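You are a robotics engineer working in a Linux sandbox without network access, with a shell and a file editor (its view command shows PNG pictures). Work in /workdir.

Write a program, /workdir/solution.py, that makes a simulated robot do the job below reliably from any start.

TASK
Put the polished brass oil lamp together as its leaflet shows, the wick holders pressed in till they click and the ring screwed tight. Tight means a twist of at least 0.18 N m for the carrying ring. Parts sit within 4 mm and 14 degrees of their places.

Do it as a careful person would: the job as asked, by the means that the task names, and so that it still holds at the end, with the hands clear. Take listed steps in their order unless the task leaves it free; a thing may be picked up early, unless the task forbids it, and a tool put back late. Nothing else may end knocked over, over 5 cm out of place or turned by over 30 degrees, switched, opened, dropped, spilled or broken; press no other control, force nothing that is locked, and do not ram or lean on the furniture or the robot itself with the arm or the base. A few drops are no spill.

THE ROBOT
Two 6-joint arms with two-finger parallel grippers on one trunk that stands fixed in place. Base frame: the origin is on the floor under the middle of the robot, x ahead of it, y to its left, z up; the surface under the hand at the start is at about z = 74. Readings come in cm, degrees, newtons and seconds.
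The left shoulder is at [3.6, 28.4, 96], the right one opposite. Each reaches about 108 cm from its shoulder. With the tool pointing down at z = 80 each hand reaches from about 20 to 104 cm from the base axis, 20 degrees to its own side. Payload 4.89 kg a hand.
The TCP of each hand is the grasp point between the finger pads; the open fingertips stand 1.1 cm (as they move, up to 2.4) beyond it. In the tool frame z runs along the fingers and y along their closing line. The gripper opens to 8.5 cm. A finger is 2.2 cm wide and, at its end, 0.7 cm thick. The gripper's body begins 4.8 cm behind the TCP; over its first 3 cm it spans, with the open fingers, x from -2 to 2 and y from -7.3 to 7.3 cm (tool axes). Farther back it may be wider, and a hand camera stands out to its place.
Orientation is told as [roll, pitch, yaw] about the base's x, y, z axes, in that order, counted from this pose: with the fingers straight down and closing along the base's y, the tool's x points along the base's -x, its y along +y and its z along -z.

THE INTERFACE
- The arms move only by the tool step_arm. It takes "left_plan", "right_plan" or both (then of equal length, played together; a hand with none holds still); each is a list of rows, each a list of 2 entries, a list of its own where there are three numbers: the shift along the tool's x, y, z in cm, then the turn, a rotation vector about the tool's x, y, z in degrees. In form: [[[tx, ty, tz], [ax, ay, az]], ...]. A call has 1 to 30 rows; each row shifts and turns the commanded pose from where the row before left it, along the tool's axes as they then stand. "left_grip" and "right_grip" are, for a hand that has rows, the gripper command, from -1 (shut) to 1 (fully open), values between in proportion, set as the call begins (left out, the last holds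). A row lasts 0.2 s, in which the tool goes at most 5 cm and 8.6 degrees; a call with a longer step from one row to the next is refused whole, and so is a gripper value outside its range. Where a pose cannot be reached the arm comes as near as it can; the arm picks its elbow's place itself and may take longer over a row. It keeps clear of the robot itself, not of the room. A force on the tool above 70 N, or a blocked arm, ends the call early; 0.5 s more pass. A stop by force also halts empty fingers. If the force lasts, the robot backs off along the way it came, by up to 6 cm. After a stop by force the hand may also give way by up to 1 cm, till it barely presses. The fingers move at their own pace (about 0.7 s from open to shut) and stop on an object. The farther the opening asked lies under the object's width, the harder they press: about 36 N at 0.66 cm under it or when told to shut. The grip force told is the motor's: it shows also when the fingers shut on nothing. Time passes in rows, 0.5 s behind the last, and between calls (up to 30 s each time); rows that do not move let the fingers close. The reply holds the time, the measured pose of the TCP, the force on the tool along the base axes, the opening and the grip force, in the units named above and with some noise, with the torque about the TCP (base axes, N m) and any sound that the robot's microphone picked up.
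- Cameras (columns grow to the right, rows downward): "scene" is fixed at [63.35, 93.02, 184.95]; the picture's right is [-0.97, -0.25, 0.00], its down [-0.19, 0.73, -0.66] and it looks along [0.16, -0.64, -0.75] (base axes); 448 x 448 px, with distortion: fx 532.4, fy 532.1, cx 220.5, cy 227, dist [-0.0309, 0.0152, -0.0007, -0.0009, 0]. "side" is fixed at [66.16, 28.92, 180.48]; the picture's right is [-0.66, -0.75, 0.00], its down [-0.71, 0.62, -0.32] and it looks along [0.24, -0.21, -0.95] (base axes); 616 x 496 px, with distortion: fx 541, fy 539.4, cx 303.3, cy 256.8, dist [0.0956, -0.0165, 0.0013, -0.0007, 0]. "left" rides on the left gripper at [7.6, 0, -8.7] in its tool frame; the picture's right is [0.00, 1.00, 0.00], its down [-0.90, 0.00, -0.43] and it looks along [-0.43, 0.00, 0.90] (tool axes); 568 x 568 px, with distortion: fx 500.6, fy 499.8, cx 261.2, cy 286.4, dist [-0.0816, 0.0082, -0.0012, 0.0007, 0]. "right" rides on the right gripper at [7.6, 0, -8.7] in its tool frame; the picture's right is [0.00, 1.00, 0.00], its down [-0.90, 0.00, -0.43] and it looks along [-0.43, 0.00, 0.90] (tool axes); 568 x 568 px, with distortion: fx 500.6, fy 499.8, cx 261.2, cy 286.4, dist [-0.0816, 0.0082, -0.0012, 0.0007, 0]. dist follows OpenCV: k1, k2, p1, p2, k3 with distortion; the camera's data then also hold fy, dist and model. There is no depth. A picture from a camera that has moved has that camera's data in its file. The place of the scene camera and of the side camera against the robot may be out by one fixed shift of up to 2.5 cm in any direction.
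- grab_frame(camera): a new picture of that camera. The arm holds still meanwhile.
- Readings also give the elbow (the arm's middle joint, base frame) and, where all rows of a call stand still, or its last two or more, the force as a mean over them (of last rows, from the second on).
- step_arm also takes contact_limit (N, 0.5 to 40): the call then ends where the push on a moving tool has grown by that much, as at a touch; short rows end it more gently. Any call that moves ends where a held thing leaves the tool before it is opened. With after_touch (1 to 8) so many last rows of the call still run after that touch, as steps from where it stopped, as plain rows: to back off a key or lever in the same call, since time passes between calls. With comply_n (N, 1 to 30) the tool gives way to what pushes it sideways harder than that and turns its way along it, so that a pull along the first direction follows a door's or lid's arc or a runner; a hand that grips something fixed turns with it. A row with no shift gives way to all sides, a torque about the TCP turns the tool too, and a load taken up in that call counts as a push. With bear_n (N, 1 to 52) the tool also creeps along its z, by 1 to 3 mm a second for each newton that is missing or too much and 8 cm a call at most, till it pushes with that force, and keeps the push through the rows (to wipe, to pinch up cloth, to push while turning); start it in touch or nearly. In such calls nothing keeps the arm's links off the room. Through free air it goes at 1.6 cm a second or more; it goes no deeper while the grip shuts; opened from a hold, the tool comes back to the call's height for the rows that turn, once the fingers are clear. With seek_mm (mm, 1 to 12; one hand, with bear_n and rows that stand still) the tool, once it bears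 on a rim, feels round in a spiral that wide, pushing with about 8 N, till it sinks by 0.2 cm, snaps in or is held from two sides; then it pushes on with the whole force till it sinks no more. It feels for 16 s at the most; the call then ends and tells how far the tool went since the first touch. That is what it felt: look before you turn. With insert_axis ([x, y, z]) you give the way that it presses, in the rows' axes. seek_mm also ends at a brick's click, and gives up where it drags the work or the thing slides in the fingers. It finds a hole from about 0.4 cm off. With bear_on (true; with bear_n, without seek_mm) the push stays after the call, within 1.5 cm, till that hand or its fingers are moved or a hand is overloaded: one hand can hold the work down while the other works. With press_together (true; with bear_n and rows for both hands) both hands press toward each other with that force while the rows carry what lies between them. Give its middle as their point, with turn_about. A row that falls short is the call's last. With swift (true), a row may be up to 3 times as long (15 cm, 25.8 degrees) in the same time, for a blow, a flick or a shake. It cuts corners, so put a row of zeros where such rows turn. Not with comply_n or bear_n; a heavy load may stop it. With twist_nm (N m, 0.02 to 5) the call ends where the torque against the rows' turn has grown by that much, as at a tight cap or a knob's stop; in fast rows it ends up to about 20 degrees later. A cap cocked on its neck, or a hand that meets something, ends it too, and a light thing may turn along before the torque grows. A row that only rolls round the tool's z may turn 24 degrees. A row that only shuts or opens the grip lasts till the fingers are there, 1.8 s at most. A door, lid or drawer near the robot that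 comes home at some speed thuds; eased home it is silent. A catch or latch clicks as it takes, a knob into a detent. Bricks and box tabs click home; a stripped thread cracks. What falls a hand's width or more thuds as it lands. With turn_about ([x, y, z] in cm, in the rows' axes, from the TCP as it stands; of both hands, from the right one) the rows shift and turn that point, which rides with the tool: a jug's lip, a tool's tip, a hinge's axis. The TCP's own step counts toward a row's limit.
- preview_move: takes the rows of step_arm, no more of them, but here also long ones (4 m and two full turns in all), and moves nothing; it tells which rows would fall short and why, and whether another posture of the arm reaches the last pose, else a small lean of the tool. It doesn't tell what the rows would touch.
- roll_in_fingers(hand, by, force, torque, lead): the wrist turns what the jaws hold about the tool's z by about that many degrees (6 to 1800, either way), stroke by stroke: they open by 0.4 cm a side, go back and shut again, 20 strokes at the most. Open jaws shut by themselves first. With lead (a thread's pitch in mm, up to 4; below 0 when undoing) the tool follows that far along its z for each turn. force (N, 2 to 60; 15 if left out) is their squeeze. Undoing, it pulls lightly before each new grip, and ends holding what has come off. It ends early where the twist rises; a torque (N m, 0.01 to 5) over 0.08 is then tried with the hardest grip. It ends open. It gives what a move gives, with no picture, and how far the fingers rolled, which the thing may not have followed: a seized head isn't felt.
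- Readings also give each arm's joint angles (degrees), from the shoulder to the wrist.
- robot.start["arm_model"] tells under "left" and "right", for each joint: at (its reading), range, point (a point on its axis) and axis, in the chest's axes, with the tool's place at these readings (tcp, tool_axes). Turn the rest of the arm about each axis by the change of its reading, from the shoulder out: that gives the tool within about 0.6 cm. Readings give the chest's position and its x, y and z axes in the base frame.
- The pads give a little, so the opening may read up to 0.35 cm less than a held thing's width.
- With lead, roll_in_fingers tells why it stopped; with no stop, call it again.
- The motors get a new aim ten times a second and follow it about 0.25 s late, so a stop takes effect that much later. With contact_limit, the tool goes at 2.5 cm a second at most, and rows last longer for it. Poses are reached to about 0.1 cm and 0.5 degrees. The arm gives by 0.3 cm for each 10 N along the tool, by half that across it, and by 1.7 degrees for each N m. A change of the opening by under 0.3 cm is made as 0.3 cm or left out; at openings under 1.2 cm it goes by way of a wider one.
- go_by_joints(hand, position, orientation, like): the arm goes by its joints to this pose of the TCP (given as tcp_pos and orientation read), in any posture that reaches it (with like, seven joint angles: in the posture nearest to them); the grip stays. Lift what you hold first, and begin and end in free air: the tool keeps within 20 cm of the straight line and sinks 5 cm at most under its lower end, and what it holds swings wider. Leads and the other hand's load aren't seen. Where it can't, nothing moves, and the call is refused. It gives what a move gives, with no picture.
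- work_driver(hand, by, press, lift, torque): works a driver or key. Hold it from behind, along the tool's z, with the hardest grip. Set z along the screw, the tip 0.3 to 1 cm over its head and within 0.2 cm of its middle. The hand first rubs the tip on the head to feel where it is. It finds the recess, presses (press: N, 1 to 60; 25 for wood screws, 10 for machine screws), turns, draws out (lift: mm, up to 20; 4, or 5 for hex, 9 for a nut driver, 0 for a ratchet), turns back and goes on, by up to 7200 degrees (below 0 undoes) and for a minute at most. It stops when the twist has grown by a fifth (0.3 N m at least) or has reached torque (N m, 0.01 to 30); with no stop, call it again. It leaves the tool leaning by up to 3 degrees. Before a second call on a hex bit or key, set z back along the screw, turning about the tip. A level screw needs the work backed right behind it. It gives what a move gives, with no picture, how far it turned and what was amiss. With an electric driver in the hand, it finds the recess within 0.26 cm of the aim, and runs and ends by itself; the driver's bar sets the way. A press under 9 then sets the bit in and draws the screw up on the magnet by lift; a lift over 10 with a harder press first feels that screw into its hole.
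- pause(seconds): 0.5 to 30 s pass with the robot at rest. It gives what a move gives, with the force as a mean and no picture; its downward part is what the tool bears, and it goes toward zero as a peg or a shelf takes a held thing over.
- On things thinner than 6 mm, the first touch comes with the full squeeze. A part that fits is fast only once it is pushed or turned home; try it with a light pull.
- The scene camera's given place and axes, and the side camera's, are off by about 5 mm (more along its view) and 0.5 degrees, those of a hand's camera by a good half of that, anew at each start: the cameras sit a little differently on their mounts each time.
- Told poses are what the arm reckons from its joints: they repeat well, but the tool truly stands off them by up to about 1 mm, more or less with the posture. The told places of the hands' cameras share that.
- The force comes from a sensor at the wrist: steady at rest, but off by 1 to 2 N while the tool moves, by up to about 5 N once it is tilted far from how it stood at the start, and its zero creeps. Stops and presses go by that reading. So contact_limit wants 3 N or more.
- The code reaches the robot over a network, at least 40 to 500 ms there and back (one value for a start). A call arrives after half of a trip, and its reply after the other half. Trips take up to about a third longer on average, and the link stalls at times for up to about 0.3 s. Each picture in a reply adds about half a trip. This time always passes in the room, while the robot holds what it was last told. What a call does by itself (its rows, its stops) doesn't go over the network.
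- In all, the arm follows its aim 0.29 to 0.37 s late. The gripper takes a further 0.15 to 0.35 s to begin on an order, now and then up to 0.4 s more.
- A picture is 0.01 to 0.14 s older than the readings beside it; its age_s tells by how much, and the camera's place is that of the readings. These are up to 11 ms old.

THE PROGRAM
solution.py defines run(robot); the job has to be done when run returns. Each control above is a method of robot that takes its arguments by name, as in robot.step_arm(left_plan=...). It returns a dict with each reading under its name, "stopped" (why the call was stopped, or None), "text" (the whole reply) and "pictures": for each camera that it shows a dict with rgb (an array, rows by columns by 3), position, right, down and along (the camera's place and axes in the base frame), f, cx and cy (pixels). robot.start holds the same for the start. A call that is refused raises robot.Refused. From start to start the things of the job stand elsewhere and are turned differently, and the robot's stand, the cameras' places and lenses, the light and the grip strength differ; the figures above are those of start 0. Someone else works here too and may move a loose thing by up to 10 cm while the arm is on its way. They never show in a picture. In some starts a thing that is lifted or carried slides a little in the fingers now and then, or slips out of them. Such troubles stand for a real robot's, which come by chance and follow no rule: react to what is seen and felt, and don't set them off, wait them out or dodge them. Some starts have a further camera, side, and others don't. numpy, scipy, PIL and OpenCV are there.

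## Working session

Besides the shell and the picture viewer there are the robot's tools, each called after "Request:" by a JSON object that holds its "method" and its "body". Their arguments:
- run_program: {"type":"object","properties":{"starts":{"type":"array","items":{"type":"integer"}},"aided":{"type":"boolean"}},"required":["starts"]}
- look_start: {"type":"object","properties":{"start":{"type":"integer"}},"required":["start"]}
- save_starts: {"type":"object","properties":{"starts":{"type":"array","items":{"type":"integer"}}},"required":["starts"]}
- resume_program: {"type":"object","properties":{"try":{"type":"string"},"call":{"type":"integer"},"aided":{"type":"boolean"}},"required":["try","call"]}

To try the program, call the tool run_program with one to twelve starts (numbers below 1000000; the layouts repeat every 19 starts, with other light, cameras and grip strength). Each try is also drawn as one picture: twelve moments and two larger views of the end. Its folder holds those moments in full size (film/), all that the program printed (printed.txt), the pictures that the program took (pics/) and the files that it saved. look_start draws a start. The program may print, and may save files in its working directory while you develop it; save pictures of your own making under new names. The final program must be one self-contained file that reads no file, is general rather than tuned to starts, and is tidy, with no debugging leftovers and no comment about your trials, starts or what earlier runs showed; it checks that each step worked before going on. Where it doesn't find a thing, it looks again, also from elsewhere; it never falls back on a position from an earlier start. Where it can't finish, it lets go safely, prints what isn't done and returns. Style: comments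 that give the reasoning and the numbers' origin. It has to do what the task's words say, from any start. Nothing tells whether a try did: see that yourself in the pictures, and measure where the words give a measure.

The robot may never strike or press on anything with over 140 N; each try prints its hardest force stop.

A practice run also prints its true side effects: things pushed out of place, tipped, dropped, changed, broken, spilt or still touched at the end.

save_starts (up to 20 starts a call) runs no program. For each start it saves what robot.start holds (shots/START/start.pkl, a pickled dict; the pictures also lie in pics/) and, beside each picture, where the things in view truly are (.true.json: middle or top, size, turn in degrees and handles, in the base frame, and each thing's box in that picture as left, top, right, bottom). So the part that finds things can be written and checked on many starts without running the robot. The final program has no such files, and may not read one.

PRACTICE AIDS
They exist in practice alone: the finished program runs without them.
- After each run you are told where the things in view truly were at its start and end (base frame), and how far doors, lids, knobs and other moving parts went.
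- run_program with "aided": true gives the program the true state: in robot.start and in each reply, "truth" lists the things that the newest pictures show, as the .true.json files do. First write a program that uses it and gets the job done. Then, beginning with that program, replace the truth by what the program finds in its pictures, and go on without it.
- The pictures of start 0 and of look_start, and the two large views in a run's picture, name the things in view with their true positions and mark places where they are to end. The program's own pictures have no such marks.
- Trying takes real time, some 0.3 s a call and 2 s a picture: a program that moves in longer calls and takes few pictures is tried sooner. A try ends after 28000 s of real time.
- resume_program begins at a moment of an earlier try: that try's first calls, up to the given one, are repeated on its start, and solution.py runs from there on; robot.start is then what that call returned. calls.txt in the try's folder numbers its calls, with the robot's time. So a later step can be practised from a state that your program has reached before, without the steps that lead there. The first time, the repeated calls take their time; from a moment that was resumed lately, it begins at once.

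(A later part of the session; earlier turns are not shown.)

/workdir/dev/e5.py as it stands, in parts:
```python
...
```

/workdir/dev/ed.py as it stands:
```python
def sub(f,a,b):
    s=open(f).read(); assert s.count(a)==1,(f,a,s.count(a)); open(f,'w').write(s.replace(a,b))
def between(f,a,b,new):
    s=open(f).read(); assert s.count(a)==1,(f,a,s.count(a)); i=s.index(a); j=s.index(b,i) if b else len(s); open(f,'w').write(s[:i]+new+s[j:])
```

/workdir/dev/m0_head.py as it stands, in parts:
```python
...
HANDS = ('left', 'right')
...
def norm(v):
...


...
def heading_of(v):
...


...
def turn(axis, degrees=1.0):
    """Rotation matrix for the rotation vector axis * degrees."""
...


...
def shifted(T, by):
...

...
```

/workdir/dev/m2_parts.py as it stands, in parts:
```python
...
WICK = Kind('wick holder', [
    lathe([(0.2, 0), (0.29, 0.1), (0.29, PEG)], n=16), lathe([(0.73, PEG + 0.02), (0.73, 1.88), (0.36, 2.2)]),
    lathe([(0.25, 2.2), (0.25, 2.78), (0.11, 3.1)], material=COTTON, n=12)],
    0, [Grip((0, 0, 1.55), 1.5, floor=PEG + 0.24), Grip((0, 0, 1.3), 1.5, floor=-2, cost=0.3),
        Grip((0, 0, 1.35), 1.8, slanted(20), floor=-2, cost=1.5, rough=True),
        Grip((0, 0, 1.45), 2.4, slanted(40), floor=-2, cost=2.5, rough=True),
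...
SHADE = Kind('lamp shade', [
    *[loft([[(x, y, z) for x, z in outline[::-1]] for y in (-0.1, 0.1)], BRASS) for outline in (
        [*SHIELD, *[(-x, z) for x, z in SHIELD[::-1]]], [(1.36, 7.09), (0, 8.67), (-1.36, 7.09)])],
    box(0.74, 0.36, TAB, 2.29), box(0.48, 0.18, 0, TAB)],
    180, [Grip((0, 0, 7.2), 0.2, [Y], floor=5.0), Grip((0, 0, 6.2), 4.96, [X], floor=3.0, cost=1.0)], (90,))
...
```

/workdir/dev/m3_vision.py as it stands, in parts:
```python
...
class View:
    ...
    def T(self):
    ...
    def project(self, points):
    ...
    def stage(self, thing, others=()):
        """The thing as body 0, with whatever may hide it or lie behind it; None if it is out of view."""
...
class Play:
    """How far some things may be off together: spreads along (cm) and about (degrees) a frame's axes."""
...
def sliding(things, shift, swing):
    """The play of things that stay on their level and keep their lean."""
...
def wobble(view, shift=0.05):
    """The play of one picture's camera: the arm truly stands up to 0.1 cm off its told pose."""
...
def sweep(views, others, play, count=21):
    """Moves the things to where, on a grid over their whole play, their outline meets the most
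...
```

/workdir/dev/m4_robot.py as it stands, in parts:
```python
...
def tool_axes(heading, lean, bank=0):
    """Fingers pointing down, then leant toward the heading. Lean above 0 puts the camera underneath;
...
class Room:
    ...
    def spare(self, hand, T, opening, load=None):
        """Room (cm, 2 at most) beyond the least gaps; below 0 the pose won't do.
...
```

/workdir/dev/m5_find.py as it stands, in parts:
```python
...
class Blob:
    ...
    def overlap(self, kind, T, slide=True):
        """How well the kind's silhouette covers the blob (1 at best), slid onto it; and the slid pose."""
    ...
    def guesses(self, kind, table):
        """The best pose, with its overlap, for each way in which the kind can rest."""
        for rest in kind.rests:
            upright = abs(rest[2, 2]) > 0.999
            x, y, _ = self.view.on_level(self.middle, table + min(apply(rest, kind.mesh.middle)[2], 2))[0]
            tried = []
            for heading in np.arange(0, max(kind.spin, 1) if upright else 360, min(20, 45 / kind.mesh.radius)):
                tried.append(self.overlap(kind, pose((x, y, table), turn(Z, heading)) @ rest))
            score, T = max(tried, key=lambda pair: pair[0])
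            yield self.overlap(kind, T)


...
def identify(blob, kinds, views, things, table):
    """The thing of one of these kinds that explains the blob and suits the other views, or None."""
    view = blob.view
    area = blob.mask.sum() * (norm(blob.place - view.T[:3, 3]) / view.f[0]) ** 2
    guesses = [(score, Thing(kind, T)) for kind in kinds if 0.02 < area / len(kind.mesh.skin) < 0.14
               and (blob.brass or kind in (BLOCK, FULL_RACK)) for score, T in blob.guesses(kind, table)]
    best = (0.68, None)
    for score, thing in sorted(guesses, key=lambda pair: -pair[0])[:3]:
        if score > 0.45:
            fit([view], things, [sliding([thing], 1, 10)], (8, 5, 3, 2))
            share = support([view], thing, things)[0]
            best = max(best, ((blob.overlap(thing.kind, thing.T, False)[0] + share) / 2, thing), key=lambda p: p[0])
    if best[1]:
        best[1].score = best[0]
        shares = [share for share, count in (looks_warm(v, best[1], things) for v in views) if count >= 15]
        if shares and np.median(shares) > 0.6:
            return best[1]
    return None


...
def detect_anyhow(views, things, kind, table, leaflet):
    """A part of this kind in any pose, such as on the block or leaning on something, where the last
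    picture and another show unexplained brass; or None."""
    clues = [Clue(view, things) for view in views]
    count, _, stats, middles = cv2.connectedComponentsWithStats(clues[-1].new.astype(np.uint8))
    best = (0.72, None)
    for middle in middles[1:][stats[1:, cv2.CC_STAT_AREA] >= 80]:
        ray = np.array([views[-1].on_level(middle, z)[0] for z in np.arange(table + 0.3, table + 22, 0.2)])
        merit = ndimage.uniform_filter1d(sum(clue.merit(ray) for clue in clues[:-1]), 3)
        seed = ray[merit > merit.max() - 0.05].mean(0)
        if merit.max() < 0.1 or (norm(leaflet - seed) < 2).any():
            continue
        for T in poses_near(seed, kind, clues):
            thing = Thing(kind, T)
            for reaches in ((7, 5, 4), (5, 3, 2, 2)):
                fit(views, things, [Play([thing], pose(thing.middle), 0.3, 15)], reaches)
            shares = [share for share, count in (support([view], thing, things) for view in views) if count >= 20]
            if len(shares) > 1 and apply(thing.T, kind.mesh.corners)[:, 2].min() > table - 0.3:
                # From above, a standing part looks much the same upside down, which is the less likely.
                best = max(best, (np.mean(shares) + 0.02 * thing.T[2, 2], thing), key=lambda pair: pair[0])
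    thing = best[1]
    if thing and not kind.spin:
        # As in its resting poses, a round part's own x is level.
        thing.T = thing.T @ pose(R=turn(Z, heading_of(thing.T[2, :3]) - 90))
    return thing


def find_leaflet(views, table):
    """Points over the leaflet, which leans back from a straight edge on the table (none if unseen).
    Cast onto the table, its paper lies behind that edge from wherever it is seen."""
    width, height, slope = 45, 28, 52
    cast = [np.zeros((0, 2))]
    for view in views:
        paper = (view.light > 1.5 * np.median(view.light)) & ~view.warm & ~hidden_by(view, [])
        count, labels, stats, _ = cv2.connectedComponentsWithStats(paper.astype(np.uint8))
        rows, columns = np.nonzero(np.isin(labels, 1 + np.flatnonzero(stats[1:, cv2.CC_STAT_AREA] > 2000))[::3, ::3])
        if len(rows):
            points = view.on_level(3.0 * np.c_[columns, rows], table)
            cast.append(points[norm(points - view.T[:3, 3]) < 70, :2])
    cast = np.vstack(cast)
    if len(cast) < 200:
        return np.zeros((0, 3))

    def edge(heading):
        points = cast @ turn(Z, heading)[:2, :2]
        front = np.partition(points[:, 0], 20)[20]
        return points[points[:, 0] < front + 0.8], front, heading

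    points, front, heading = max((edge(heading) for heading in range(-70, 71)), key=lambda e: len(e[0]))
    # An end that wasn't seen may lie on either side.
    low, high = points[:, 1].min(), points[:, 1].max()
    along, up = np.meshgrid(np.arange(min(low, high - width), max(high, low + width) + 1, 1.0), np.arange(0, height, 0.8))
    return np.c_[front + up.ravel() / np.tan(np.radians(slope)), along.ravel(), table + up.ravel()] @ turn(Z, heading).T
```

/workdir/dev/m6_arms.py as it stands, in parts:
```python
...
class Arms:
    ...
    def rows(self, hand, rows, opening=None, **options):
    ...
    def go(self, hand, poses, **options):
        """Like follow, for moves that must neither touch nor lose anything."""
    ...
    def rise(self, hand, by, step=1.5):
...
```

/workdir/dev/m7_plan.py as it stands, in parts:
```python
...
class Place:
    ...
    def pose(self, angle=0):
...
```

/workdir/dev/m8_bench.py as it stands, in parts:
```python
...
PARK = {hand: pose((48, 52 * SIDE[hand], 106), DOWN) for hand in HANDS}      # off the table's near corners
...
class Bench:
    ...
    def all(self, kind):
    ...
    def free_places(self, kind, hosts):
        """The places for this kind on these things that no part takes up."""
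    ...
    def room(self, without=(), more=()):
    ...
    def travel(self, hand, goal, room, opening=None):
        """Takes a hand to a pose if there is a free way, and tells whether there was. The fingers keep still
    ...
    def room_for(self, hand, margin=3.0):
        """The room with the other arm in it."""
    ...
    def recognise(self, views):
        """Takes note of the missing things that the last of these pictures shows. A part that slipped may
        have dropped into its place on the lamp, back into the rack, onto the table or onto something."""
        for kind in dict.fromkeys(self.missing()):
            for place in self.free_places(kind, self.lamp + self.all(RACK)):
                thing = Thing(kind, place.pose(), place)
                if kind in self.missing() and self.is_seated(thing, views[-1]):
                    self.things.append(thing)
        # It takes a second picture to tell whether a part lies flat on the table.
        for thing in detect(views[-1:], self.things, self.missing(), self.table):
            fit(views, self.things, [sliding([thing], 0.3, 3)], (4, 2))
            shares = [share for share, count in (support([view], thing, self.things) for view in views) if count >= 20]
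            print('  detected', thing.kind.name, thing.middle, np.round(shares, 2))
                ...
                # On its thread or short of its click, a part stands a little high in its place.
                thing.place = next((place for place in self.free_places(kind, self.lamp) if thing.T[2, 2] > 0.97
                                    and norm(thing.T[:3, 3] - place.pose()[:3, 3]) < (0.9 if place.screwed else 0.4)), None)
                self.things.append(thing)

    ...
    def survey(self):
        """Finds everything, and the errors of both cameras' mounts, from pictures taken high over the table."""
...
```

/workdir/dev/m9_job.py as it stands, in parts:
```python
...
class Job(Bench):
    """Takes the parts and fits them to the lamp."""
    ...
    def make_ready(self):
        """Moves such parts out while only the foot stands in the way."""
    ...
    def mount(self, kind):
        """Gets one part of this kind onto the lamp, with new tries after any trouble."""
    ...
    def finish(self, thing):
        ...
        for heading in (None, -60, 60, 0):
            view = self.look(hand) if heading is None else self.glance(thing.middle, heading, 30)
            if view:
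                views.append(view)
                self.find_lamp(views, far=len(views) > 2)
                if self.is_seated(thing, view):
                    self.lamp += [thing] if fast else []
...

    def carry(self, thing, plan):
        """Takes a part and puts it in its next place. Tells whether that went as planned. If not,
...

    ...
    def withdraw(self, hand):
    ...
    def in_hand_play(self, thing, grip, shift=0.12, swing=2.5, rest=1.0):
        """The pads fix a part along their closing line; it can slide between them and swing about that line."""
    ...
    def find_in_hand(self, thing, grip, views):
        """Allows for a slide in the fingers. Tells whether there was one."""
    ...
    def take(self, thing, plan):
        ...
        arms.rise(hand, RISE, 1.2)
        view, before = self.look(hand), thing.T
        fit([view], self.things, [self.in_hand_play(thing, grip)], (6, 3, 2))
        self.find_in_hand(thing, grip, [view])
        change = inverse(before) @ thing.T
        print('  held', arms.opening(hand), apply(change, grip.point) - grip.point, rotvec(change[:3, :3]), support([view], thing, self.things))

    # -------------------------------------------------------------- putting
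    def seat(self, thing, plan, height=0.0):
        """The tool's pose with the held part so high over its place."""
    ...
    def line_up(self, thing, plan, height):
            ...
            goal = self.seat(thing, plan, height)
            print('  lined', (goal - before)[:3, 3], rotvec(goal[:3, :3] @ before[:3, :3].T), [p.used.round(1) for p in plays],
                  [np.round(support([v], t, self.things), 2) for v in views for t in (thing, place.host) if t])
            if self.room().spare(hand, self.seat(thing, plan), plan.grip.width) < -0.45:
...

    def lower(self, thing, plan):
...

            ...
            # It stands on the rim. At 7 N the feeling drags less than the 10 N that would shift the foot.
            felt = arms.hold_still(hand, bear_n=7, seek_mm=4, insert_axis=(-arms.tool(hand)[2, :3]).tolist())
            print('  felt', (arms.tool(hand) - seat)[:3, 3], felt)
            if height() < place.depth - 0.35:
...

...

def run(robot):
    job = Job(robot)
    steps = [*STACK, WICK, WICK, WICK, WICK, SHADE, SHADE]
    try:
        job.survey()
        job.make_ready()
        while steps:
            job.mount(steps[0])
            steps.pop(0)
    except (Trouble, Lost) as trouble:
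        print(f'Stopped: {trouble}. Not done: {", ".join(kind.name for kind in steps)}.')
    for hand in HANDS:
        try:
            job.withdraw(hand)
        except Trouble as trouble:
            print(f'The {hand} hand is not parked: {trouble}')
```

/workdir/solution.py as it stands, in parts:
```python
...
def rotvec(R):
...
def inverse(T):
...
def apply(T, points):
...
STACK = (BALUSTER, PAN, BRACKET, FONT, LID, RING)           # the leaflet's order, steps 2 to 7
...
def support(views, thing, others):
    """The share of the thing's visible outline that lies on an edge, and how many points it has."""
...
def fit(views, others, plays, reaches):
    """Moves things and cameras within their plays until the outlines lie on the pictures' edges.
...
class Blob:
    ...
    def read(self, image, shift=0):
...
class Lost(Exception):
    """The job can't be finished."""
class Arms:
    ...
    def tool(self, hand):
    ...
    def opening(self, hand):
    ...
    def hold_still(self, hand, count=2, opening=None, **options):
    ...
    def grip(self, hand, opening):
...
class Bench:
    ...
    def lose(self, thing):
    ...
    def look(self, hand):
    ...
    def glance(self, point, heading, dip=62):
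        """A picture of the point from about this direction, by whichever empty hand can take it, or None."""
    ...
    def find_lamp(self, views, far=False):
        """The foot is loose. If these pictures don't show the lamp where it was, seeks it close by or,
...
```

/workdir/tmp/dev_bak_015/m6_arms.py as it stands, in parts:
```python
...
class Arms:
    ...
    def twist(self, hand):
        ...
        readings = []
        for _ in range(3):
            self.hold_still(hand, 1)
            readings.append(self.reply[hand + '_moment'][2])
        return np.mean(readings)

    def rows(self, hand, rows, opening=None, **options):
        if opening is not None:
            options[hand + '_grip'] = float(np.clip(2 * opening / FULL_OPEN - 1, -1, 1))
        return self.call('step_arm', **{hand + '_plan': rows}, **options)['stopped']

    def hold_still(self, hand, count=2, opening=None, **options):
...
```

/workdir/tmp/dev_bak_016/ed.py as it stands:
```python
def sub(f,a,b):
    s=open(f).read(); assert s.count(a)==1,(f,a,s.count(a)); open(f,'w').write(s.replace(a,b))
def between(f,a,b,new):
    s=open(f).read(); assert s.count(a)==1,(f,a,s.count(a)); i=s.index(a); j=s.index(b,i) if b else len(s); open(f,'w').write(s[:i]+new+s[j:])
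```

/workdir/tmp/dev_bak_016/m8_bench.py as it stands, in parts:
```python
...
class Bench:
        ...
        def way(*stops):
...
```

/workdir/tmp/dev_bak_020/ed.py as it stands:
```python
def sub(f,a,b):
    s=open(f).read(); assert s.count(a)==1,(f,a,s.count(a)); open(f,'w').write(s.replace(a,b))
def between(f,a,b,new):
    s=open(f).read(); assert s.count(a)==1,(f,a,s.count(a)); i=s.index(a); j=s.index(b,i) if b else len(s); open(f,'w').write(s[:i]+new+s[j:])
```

View /workdir/tmp/shade.png

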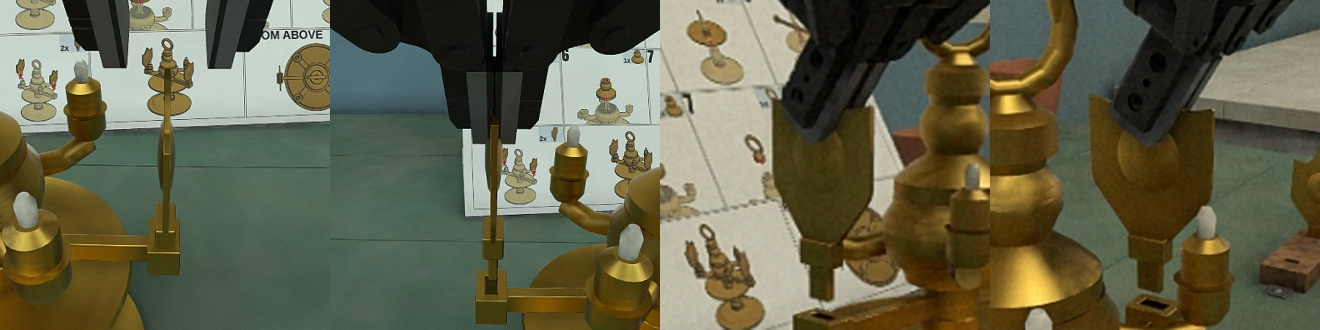

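```bash
cd /workdir/dev; python3 - <<'EOF'
from ed import *
sub('m5_find.py',"        best[1].score = best[0]\n","")
sub('m9_job.py','''        view, before = self.look(hand), thing.T
        fit([view], self.things, [self.in_hand_play(thing, grip)], (6, 3, 2))
        self.find_in_hand(thing, grip, [view])
        change = inverse(before) @ thing.T
        print('  held', arms.opening(hand), apply(change, grip.point) - grip.point, rotvec(change[:3, :3]), support([view], thing, self.things))
''','''        view = self.look(hand)
        fit([view], self.things, [self.in_hand_play(thing, grip)], (6, 3, 2))
        self.find_in_hand(thing, grip, [view])
        print('  held', arms.opening(hand), apply(inverse(held) @ thing.T, grip.point) - grip.point, rotvec((inverse(held) @ thing.T)[:3, :3]), support([view], thing, self.things))
''')
sub('m9_job.py',"            felt = arms.hold_still(","            arms.hold_still(")
sub('m9_job.py',"(arms.tool(hand) - seat)[:3, 3], felt)","(arms.tool(hand) - seat)[:3, 3])")
sub('m9_job.py','''    def carry(self, thing, plan):''','''    def inspect(self):
        """Looks the finished lamp over. The ring locks the stack, but a wick holder or a shade
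        could have been knocked off since. Gives the kinds of those that are gone."""
        views = list(filter(None, [self.glance(self.lamp[0].middle + 4 * Z, heading, 35) for heading in (-35, 35)]))
        self.find_lamp(views, far=len(views) > 1)
        gone = []
        for part in self.lamp[1 + len(STACK):]:
            share, count = support(views, part, self.things)
            print('  inspect', part.kind.name, round(share, 2), count)
            if share < 0.25 and count >= 30:
                print(f'{part.kind.name}: it has left its place')
                self.lamp.remove(part)
                self.lose(part)
                gone.append(part.kind)
        return gone

    def carry(self, thing, plan):''')
sub('m9_job.py','''        while steps:
            job.mount(steps[0])
            steps.pop(0)
''','''        for _ in range(3):
            while steps:
                job.mount(steps[0])
                steps.pop(0)
            steps = job.inspect()
            if not steps:
                break
        else:
            raise Lost('parts keep leaving their places')
''')
EOF
cat > final.sh <<'EOF'
#!/bin/bash
# final.sh : the program without its debugging prints
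cd /workdir/dev; cat m[0-9]_*.py | grep -v "^ *print('  " > ../solution.py; python3 -m py_compile ../solution.py
EOF
chmod +x final.sh; ./final.sh; wc ../solution.py; python3 -m pyflakes ../solution.py 2>&1 | head; cat m1_mesh.py; awk 'length>120' ../solution.py | wc -l; awk '{ if (length>m) m=length } END {print m}' ../solution.py
```

```text
  2162  14498 110990 ../solution.py
python3.13: No module named pyflakes
# ------------------------------------------------------------------ meshes

NOTHING, BRASS, HOLE, COTTON, OIL, BLACK, WOOD = range(7)


class Mesh:
    """Triangles with a material each, from pieces (corners, triangles, material)."""

    def __init__(self, *pieces):
        first = np.cumsum([0] + [len(p[0]) for p in pieces])
        self.corners = np.vstack([p[0] for p in pieces])
        self.faces = np.vstack([np.asarray(p[1]) + n for p, n in zip(pieces, first)])
        self.material = np.concatenate([np.full(len(p[1]), p[2]) for p in pieces])
        sides = {}
        for n, (a, b, c) in enumerate(self.faces.tolist()):
            for ends in ((a, b), (b, c), (c, a)):
                sides.setdefault((min(ends), max(ends)), []).append(n)
        self.edges = np.array(list(sides))
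        self.edge_faces = np.array([(f[0], f[-1]) for f in sides.values()])
        low, high = self.corners.min(0), self.corners.max(0)
        self.middle = (low + high) / 2
        self.radius = norm(self.corners - self.middle).max()
        # Points over the surface, one to each 0.35 cm cell, and their materials.
        tri = self.corners[self.faces]
        area = norm(np.cross(tri[:, 1] - tri[:, 0], tri[:, 2] - tri[:, 0])) / 2
        face = np.repeat(np.arange(len(tri)), np.ceil(area * 40).astype(int))
        weights = np.random.default_rng(0).dirichlet((1, 1, 1), len(face))
        points = np.vstack([tri.reshape(-1, 3), np.einsum('nk,nkd->nd', weights, tri[face])])
        kept = np.unique(np.floor(points / 0.35) @ (1, 1e3, 1e6), return_index=True)[1]
        self.skin, self.skin_material = points[kept], np.r_[np.repeat(self.material, 3), self.material[face]][kept]


def loft(rings, material, closed=False):
    """A skin over rings of equally many points (counter-clockwise, from the bottom up)."""
    rings = np.asarray(rings, float)
    m, n = rings.shape[:2]
    faces = []
    for i in range(m if closed else m - 1):
        for j in range(n):
            a, b = i * n + j, i * n + (j + 1) % n
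            c, d = (i + 1) % m * n + (j + 1) % n, (i + 1) % m * n + j
            faces += [(a, b, c), (a, c, d)]
    corners = rings.reshape(-1, 3)
    if not closed:
        corners = np.vstack([corners, rings[0].mean(0), rings[-1].mean(0)])
        for j in range(n):
            faces += [(m * n, (j + 1) % n, j), (m * n + 1, (m - 1) * n + j, (m - 1) * n + (j + 1) % n)]
    return corners, faces, material


def circle(r, z, x=0.0, y=0.0, n=24):
    a = np.arange(n) * 2 * np.pi / n
    return np.c_[x + r * np.cos(a), y + r * np.sin(a), np.full(n, z)]


def rectangle(hx, hy, z, x=0.0, y=0.0):
    return np.array([(x + i * hx, y + j * hy, z) for i, j in ((1, 1), (-1, 1), (-1, -1), (1, -1))])


def lathe(profile, x=0.0, y=0.0, material=BRASS, n=24):
    return loft([circle(r, z, x, y, n) for r, z in profile], material)


def box(hx, hy, z0, z1, x=0.0, y=0.0, material=BRASS):
    return loft([rectangle(hx, hy, z0, x, y), rectangle(hx, hy, z1, x, y)], material)


def patch(outline, material):
    """A one-sided flat spot, such as the dark mouth of a hole."""
    return np.asarray(outline), [(0, i, i + 1) for i in range(1, len(outline) - 1)], material


def placed(piece, T):
    return apply(T, piece[0]), piece[1], piece[2]


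def bar(a, b, r):
    along = unit(np.subtract(b, a))
    side = unit(np.cross(along, Z if abs(along[2]) < 0.9 else X))
    return placed(lathe([(r, 0), (r, norm(np.subtract(b, a)))], n=12),
                  pose(a, np.c_[side, np.cross(along, side), along]))


def hoop(radius, r, z):
    """A torus in the x-z plane."""
    return loft([apply(pose((0, 0, z), turn(Y, a)) @ pose((radius, 0, 0)), circle(r, 0, n=10)[::-1])
                 for a in np.arange(0, 360, 18.0)], BRASS, closed=True)


16
134Sorry: IndentationError: unexpected indent (solution.py, line 1978)
```

```bash
cd /workdir; sed -n 1970,1982p solution.py; cat > dev/lint.py <<'EOF'
import ast,re,collections
src=open('/workdir/solution.py').read(); tree=ast.parse(src)
words=collections.Counter(n.id for n in ast.walk(tree) if isinstance(n,ast.Name) and isinstance(n.ctx,ast.Load))
attrs=collections.Counter(n.attr for n in ast.walk(tree) if isinstance(n,ast.Attribute) and isinstance(n.ctx,ast.Load))
for n in ast.walk(tree):
    if isinstance(n,(ast.FunctionDef,ast.ClassDef)) and not words[n.name] and not attrs[n.name] and not n.name.startswith('__'): print('unused def',n.name)
    if isinstance(n,ast.Attribute) and isinstance(n.ctx,ast.Store) and not attrs[n.attr]: print('unused attr',n.attr,n.lineno)
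    if isinstance(n,ast.FunctionDef):
        loads={m.id for m in ast.walk(n) if isinstance(m,ast.Name) and isinstance(m.ctx,ast.Load)}
        for m in ast.walk(n):
            if isinstance(m,ast.Name) and isinstance(m.ctx,ast.Store) and m.id not in loads and m.id!='_': print('unused local',n.name,m.id,m.lineno)
        for a in n.args.args:
            if a.arg not in loads and a.arg!='self': print('unused arg',n.name,a.arg)
for n in tree.body:
    if isinstance(n,ast.Assign):
        for m in ast.walk(n.targets[0]):
            if isinstance(m,ast.Name) and not words[m.id]: print('unused global',m.id)
    if isinstance(n,(ast.Import,ast.ImportFrom)):
        for a in n.names:
            if not words[a.asname or a.name]: print('unused import',a.name)
for i,l in enumerate(src.splitlines(),1):
    if len(l)>120: print('long',i,l.strip())
EOF
grep -n "print('  " dev/m*.py | grep -v "^[^ ]* *print" | cut -c1-150
```

```text
            slid = self.find_in_hand(thing, plan.grip, views)
            if place.host in self.lamp:
                if self.find_lamp(views):
                    continue
                if self.agreement(views)[0] < 0.35:
                    self.seek_lamp()
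                    continue
            goal = self.seat(thing, plan, height)
                  [np.round(support([v], t, self.things), 2) for v in views for t in (thing, place.host) if t])
            if self.room().spare(hand, self.seat(thing, plan), plan.grip.width) < -0.45:
                raise Trouble('it slid too far in the fingers')
            if not slid and norm((goal - before)[:3, 3]) < 0.3:
                return
```

```bash
cd /workdir/dev; python3 - <<'EOF'
from ed import *
sub('m9_job.py',"for p in plays],\n                  [np.round(","for p in plays], [np.round(")
EOF
./final.sh; python3 lint.py
```

```text
unused local find_leaflet count 1003
unused def run
unused local guesses score 853
unused local take count 1914
long 608 uv = view.project(apply(frame, apply(inverse(frame) @ stage.bodies[0][1], own) @ turns + moves[:, None, :3]))
long 1020 along, up = np.meshgrid(np.arange(min(low, high - width), max(high, low + width) + 1, 1.0), np.arange(0, height, 0.8))
long 1295 ways.append((costs[n] + abs(lean) / 150 + abs(bank) / 40, grip, [pose(point - R @ contacts[n], R) for R in axes]))
long 1493 first = change and min(room.spare(None, arms.tool(hand), w) for w in np.linspace(width, opening, 4).round(1)) > 0.3
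long 1509 return norm((self.arms.tool(hand) - PARK[hand])[:3, 3]) < 2 or self.travel(hand, PARK[hand], self.room_for(hand))
long 1620 fit([view], others + [thing], [wobble(view, 0.15), Play(self.lamp if host in self.lamp else [host], np.eye(4), 0, 0)], (6, 3))
long 1625 fit([view], others, [Play([copy], thing.T, (0.04, 0.04, 0.2), (1.5, 1.5, 3 * bool(thing.kind.spin)))], (6, 3, 2))
long 1648 and norm(thing.T[:3, 3] - place.pose()[:3, 3]) < (0.9 if place.screwed else 0.4)), None)
long 1729 """Where the next part of this kind is to go. The far sockets come first: a hand reaches them over the near ones."""
long 1801 """Presses a wick holder home or screws the ring tight, and makes sure by sight that the part sits in its place."""
long 1895 # A sweep covers 1.2 cm each way. A part may slide on down until its top catches, but that is rare and needs more proof.
long 1898 if share + proof < 1 and (sweep(views, self.things, self.in_hand_play(thing, grip, 1.2, 30, 0)) > 0.05 or drop):
long 1913 fit([view], self.things, [sliding([thing], 0.3, 3 if thing.kind.spin or thing.T[2, 2] < 0.9 else 0)], (10, 5, 3, 2))
long 2035 arms.go(hand, [shifted(arms.tool(hand), (self.seat(thing, plan, height) - arms.tool(hand))[2, 3] * Z)], step=0.7)
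long 2117 ways = [(hand, pose(point, tool_axes(heading_of(thing.T[:3, 0]) + half, 0))) for hand in HANDS for half in (0, 180)]
long 2134 arms.rows(hand, [[(shift @ arms.tool(hand)[:3, :3]).tolist(), [0, 0, 0]]] + [[[0, 0, 0], [0, 0, -22.5]]] * 8)
```

```bash
cd /workdir/dev; python3 - <<'EOF'
from ed import *
sub('m3_vision.py','''            uv = view.project(apply(frame, apply(inverse(frame) @ stage.bodies[0][1], own) @ turns + moves[:, None, :3]))
''','''            moved = apply(inverse(frame) @ stage.bodies[0][1], own) @ turns + moves[:, None, :3]
            uv = view.project(apply(frame, moved))
''')
sub('m5_find.py','''    along, up = np.meshgrid(np.arange(min(low, high - width), max(high, low + width) + 1, 1.0), np.arange(0, height, 0.8))
    return np.c_[front + up.ravel() / np.tan(np.radians(slope)), along.ravel(), table + up.ravel()] @ turn(Z, heading).T
''','''    along = np.arange(min(low, high - width), max(high, low + width) + 1, 1.0)
    along, up = (grid.ravel() for grid in np.meshgrid(along, np.arange(0, height, 0.8)))
    return np.c_[front + up / np.tan(np.radians(slope)), along, table + up] @ turn(Z, heading).T
''')
sub('m5_find.py','''        count, labels, stats, _ = cv2.connectedComponentsWithStats(paper''','''        _, labels, stats, _ = cv2.connectedComponentsWithStats(paper''')
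sub('m5_find.py','''    count, _, stats, middles =''','''    _, _, stats, middles =''')
sub('m5_find.py','''            score, T = max(tried, key=lambda pair: pair[0])
            yield self.overlap(kind, T)''','''            yield self.overlap(kind, max(tried, key=lambda pair: pair[0])[1])''')
sub('m5_find.py','''    width, height, slope = 45, 28, 52
''','''    width, height, slope = 45, 28, 52                  # measured from pictures
''')
sub('m7_plan.py','''                    ways.append((costs[n] + abs(lean) / 150 + abs(bank) / 40, grip, [pose(point - R @ contacts[n], R) for R in axes]))
''','''                    tools = [pose(point - R @ contacts[n], R) for R in axes]
                    ways.append((costs[n] + abs(lean) / 150 + abs(bank) / 40, grip, tools))
''')
sub('m8_bench.py','''        first = change and min(room.spare(None, arms.tool(hand), w) for w in np.linspace(width, opening, 4).round(1)) > 0.3
''','''        first = change and all(room.spare(None, arms.tool(hand), between) > 0.3
                               for between in np.linspace(width, opening, 4).round(1))
''')
sub('m8_bench.py','''        return norm((self.arms.tool(hand) - PARK[hand])[:3, 3]) < 2 or self.travel(hand, PARK[hand], self.room_for(hand))
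''','''        there = norm((self.arms.tool(hand) - PARK[hand])[:3, 3]) < 2
        return there or self.travel(hand, PARK[hand], self.room_for(hand))
''')
sub('m8_bench.py','''        fit([view], others + [thing], [wobble(view, 0.15), Play(self.lamp if host in self.lamp else [host], np.eye(4), 0, 0)], (6, 3))
''','''        fixed = Play(self.lamp if host in self.lamp else [host], np.eye(4), 0, 0)
        fit([view], others + [thing], [wobble(view, 0.15), fixed], (6, 3))
''')
sub('m8_bench.py','''        fit([view], others, [Play([copy], thing.T, (0.04, 0.04, 0.2), (1.5, 1.5, 3 * bool(thing.kind.spin)))], (6, 3, 2))
''','''        play = Play([copy], thing.T, (0.04, 0.04, 0.2), (1.5, 1.5, 3 * bool(thing.kind.spin)))
        fit([view], others, [play], (6, 3, 2))
''')
sub('m8_bench.py','''                thing.place = next((place for place in self.free_places(kind, self.lamp) if thing.T[2, 2] > 0.97
                                    and norm(thing.T[:3, 3] - place.pose()[:3, 3]) < (0.9 if place.screwed else 0.4)), None)
''','''                for place in self.free_places(kind, self.lamp) if thing.T[2, 2] > 0.97 else ():
                    if norm(thing.T[:3, 3] - place.pose()[:3, 3]) < (0.9 if place.screwed else 0.4):
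                        thing.place = place
''')
sub('m9_job.py','''        """Where the next part of this kind is to go. The far sockets come first: a hand reaches them over the near ones."""''',
'''        """Where the next part of this kind is to go. The far sockets come first, for a hand
        reaches them over the near ones."""''')
sub('m9_job.py','''        """Presses a wick holder home or screws the ring tight, and makes sure by sight that the part sits in its place."""''',
'''        """Presses a wick holder home or screws the ring tight, and makes sure by sight that
        the part sits in its place."""''')
sub('m9_job.py','''        # A sweep covers 1.2 cm each way. A part may slide on down until its top catches, but that is rare and needs more proof.
        for drop, proof in ((0, 0.1), (1.8, 0.3), (3.6, 0.3)):
            thing.T = shifted(before, drop * down)
            if share + proof < 1 and (sweep(views, self.things, self.in_hand_play(thing, grip, 1.2, 30, 0)) > 0.05 or drop):
''','''        # A sweep covers 1.2 cm each way. A part may slide on down until its top catches; a match
        # that far off needs more proof.
        for drop, proof in ((0, 0.1), (1.8, 0.3), (3.6, 0.3)):
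            thing.T = shifted(before, drop * down)
            wide = self.in_hand_play(thing, grip, 1.2, 30, 0)
            if share + proof < 1 and (sweep(views, self.things, wide) > 0.05 or drop):
''')
sub('m9_job.py','''        fit([view], self.things, [sliding([thing], 0.3, 3 if thing.kind.spin or thing.T[2, 2] < 0.9 else 0)], (10, 5, 3, 2))
        share, count = support([view], thing, self.things)
        print('  seen', thing.kind.name, thing.middle - before, round(share, 2), count)
        if share < 0.65 or norm''','''        swing = 3 if thing.kind.spin or thing.T[2, 2] < 0.9 else 0
        fit([view], self.things, [sliding([thing], 0.3, swing)], (10, 5, 3, 2))
        print('  seen', thing.kind.name, thing.middle - before, np.round(support([view], thing, self.things), 2))
        if support([view], thing, self.things)[0] < 0.65 or norm''')
sub('m9_job.py','''            arms.go(hand, [shifted(arms.tool(hand), (self.seat(thing, plan, height) - arms.tool(hand))[2, 3] * Z)], step=0.7)
''','''            arms.rise(hand, (self.seat(thing, plan, height) - arms.tool(hand))[2, 3], 0.7)
''')
sub('m9_job.py','''        ways = [(hand, pose(point, tool_axes(heading_of(thing.T[:3, 0]) + half, 0))) for hand in HANDS for half in (0, 180)]
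''','''        tools = [pose(point, tool_axes(heading_of(thing.T[:3, 0]) + half, 0)) for half in (0, 180)]
        ways = itertools.product(HANDS, tools)
''')
sub('m9_job.py','''                    arms.rows(hand, [[(shift @ arms.tool(hand)[:3, :3]).tolist(), [0, 0, 0]]] + [[[0, 0, 0], [0, 0, -22.5]]] * 8)
''','''                    back = [[[0, 0, 0], [0, 0, -22.5]]] * 8
                    arms.rows(hand, [[(shift @ arms.tool(hand)[:3, :3]).tolist(), [0, 0, 0]], *back])
''')
between('m9_job.py','def run(robot):',None,'''def run(robot):
    job = Job(robot)
    steps = [*STACK, WICK, WICK, WICK, WICK, SHADE, SHADE]
    try:
        job.survey()
        job.make_ready()
        for _ in range(3):
            while steps:
                job.mount(steps[0])
                steps.pop(0)
            steps = job.inspect()
            if not steps:
                break
        else:
            raise Lost('parts keep leaving their places')
    except Exception as trouble:               # whatever it was, the hands still have to let go and leave
        print(f'Stopped: {trouble}. Not done: {", ".join(kind.name for kind in steps) or "the last look-over"}.')
    for hand in HANDS:
        try:
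            job.withdraw(hand)
        except Trouble as trouble:
            print(f'The {hand} hand is not parked: {trouble}')
''')
sub('m9_job.py','''        print(f'Stopped: {trouble}.''','''        print('  ', __import__('traceback').format_exc())
        print(f'Stopped: {trouble}.''')
EOF
./final.sh; python3 lint.py; ./mk.sh e5.py
```

```text
unused def run
```

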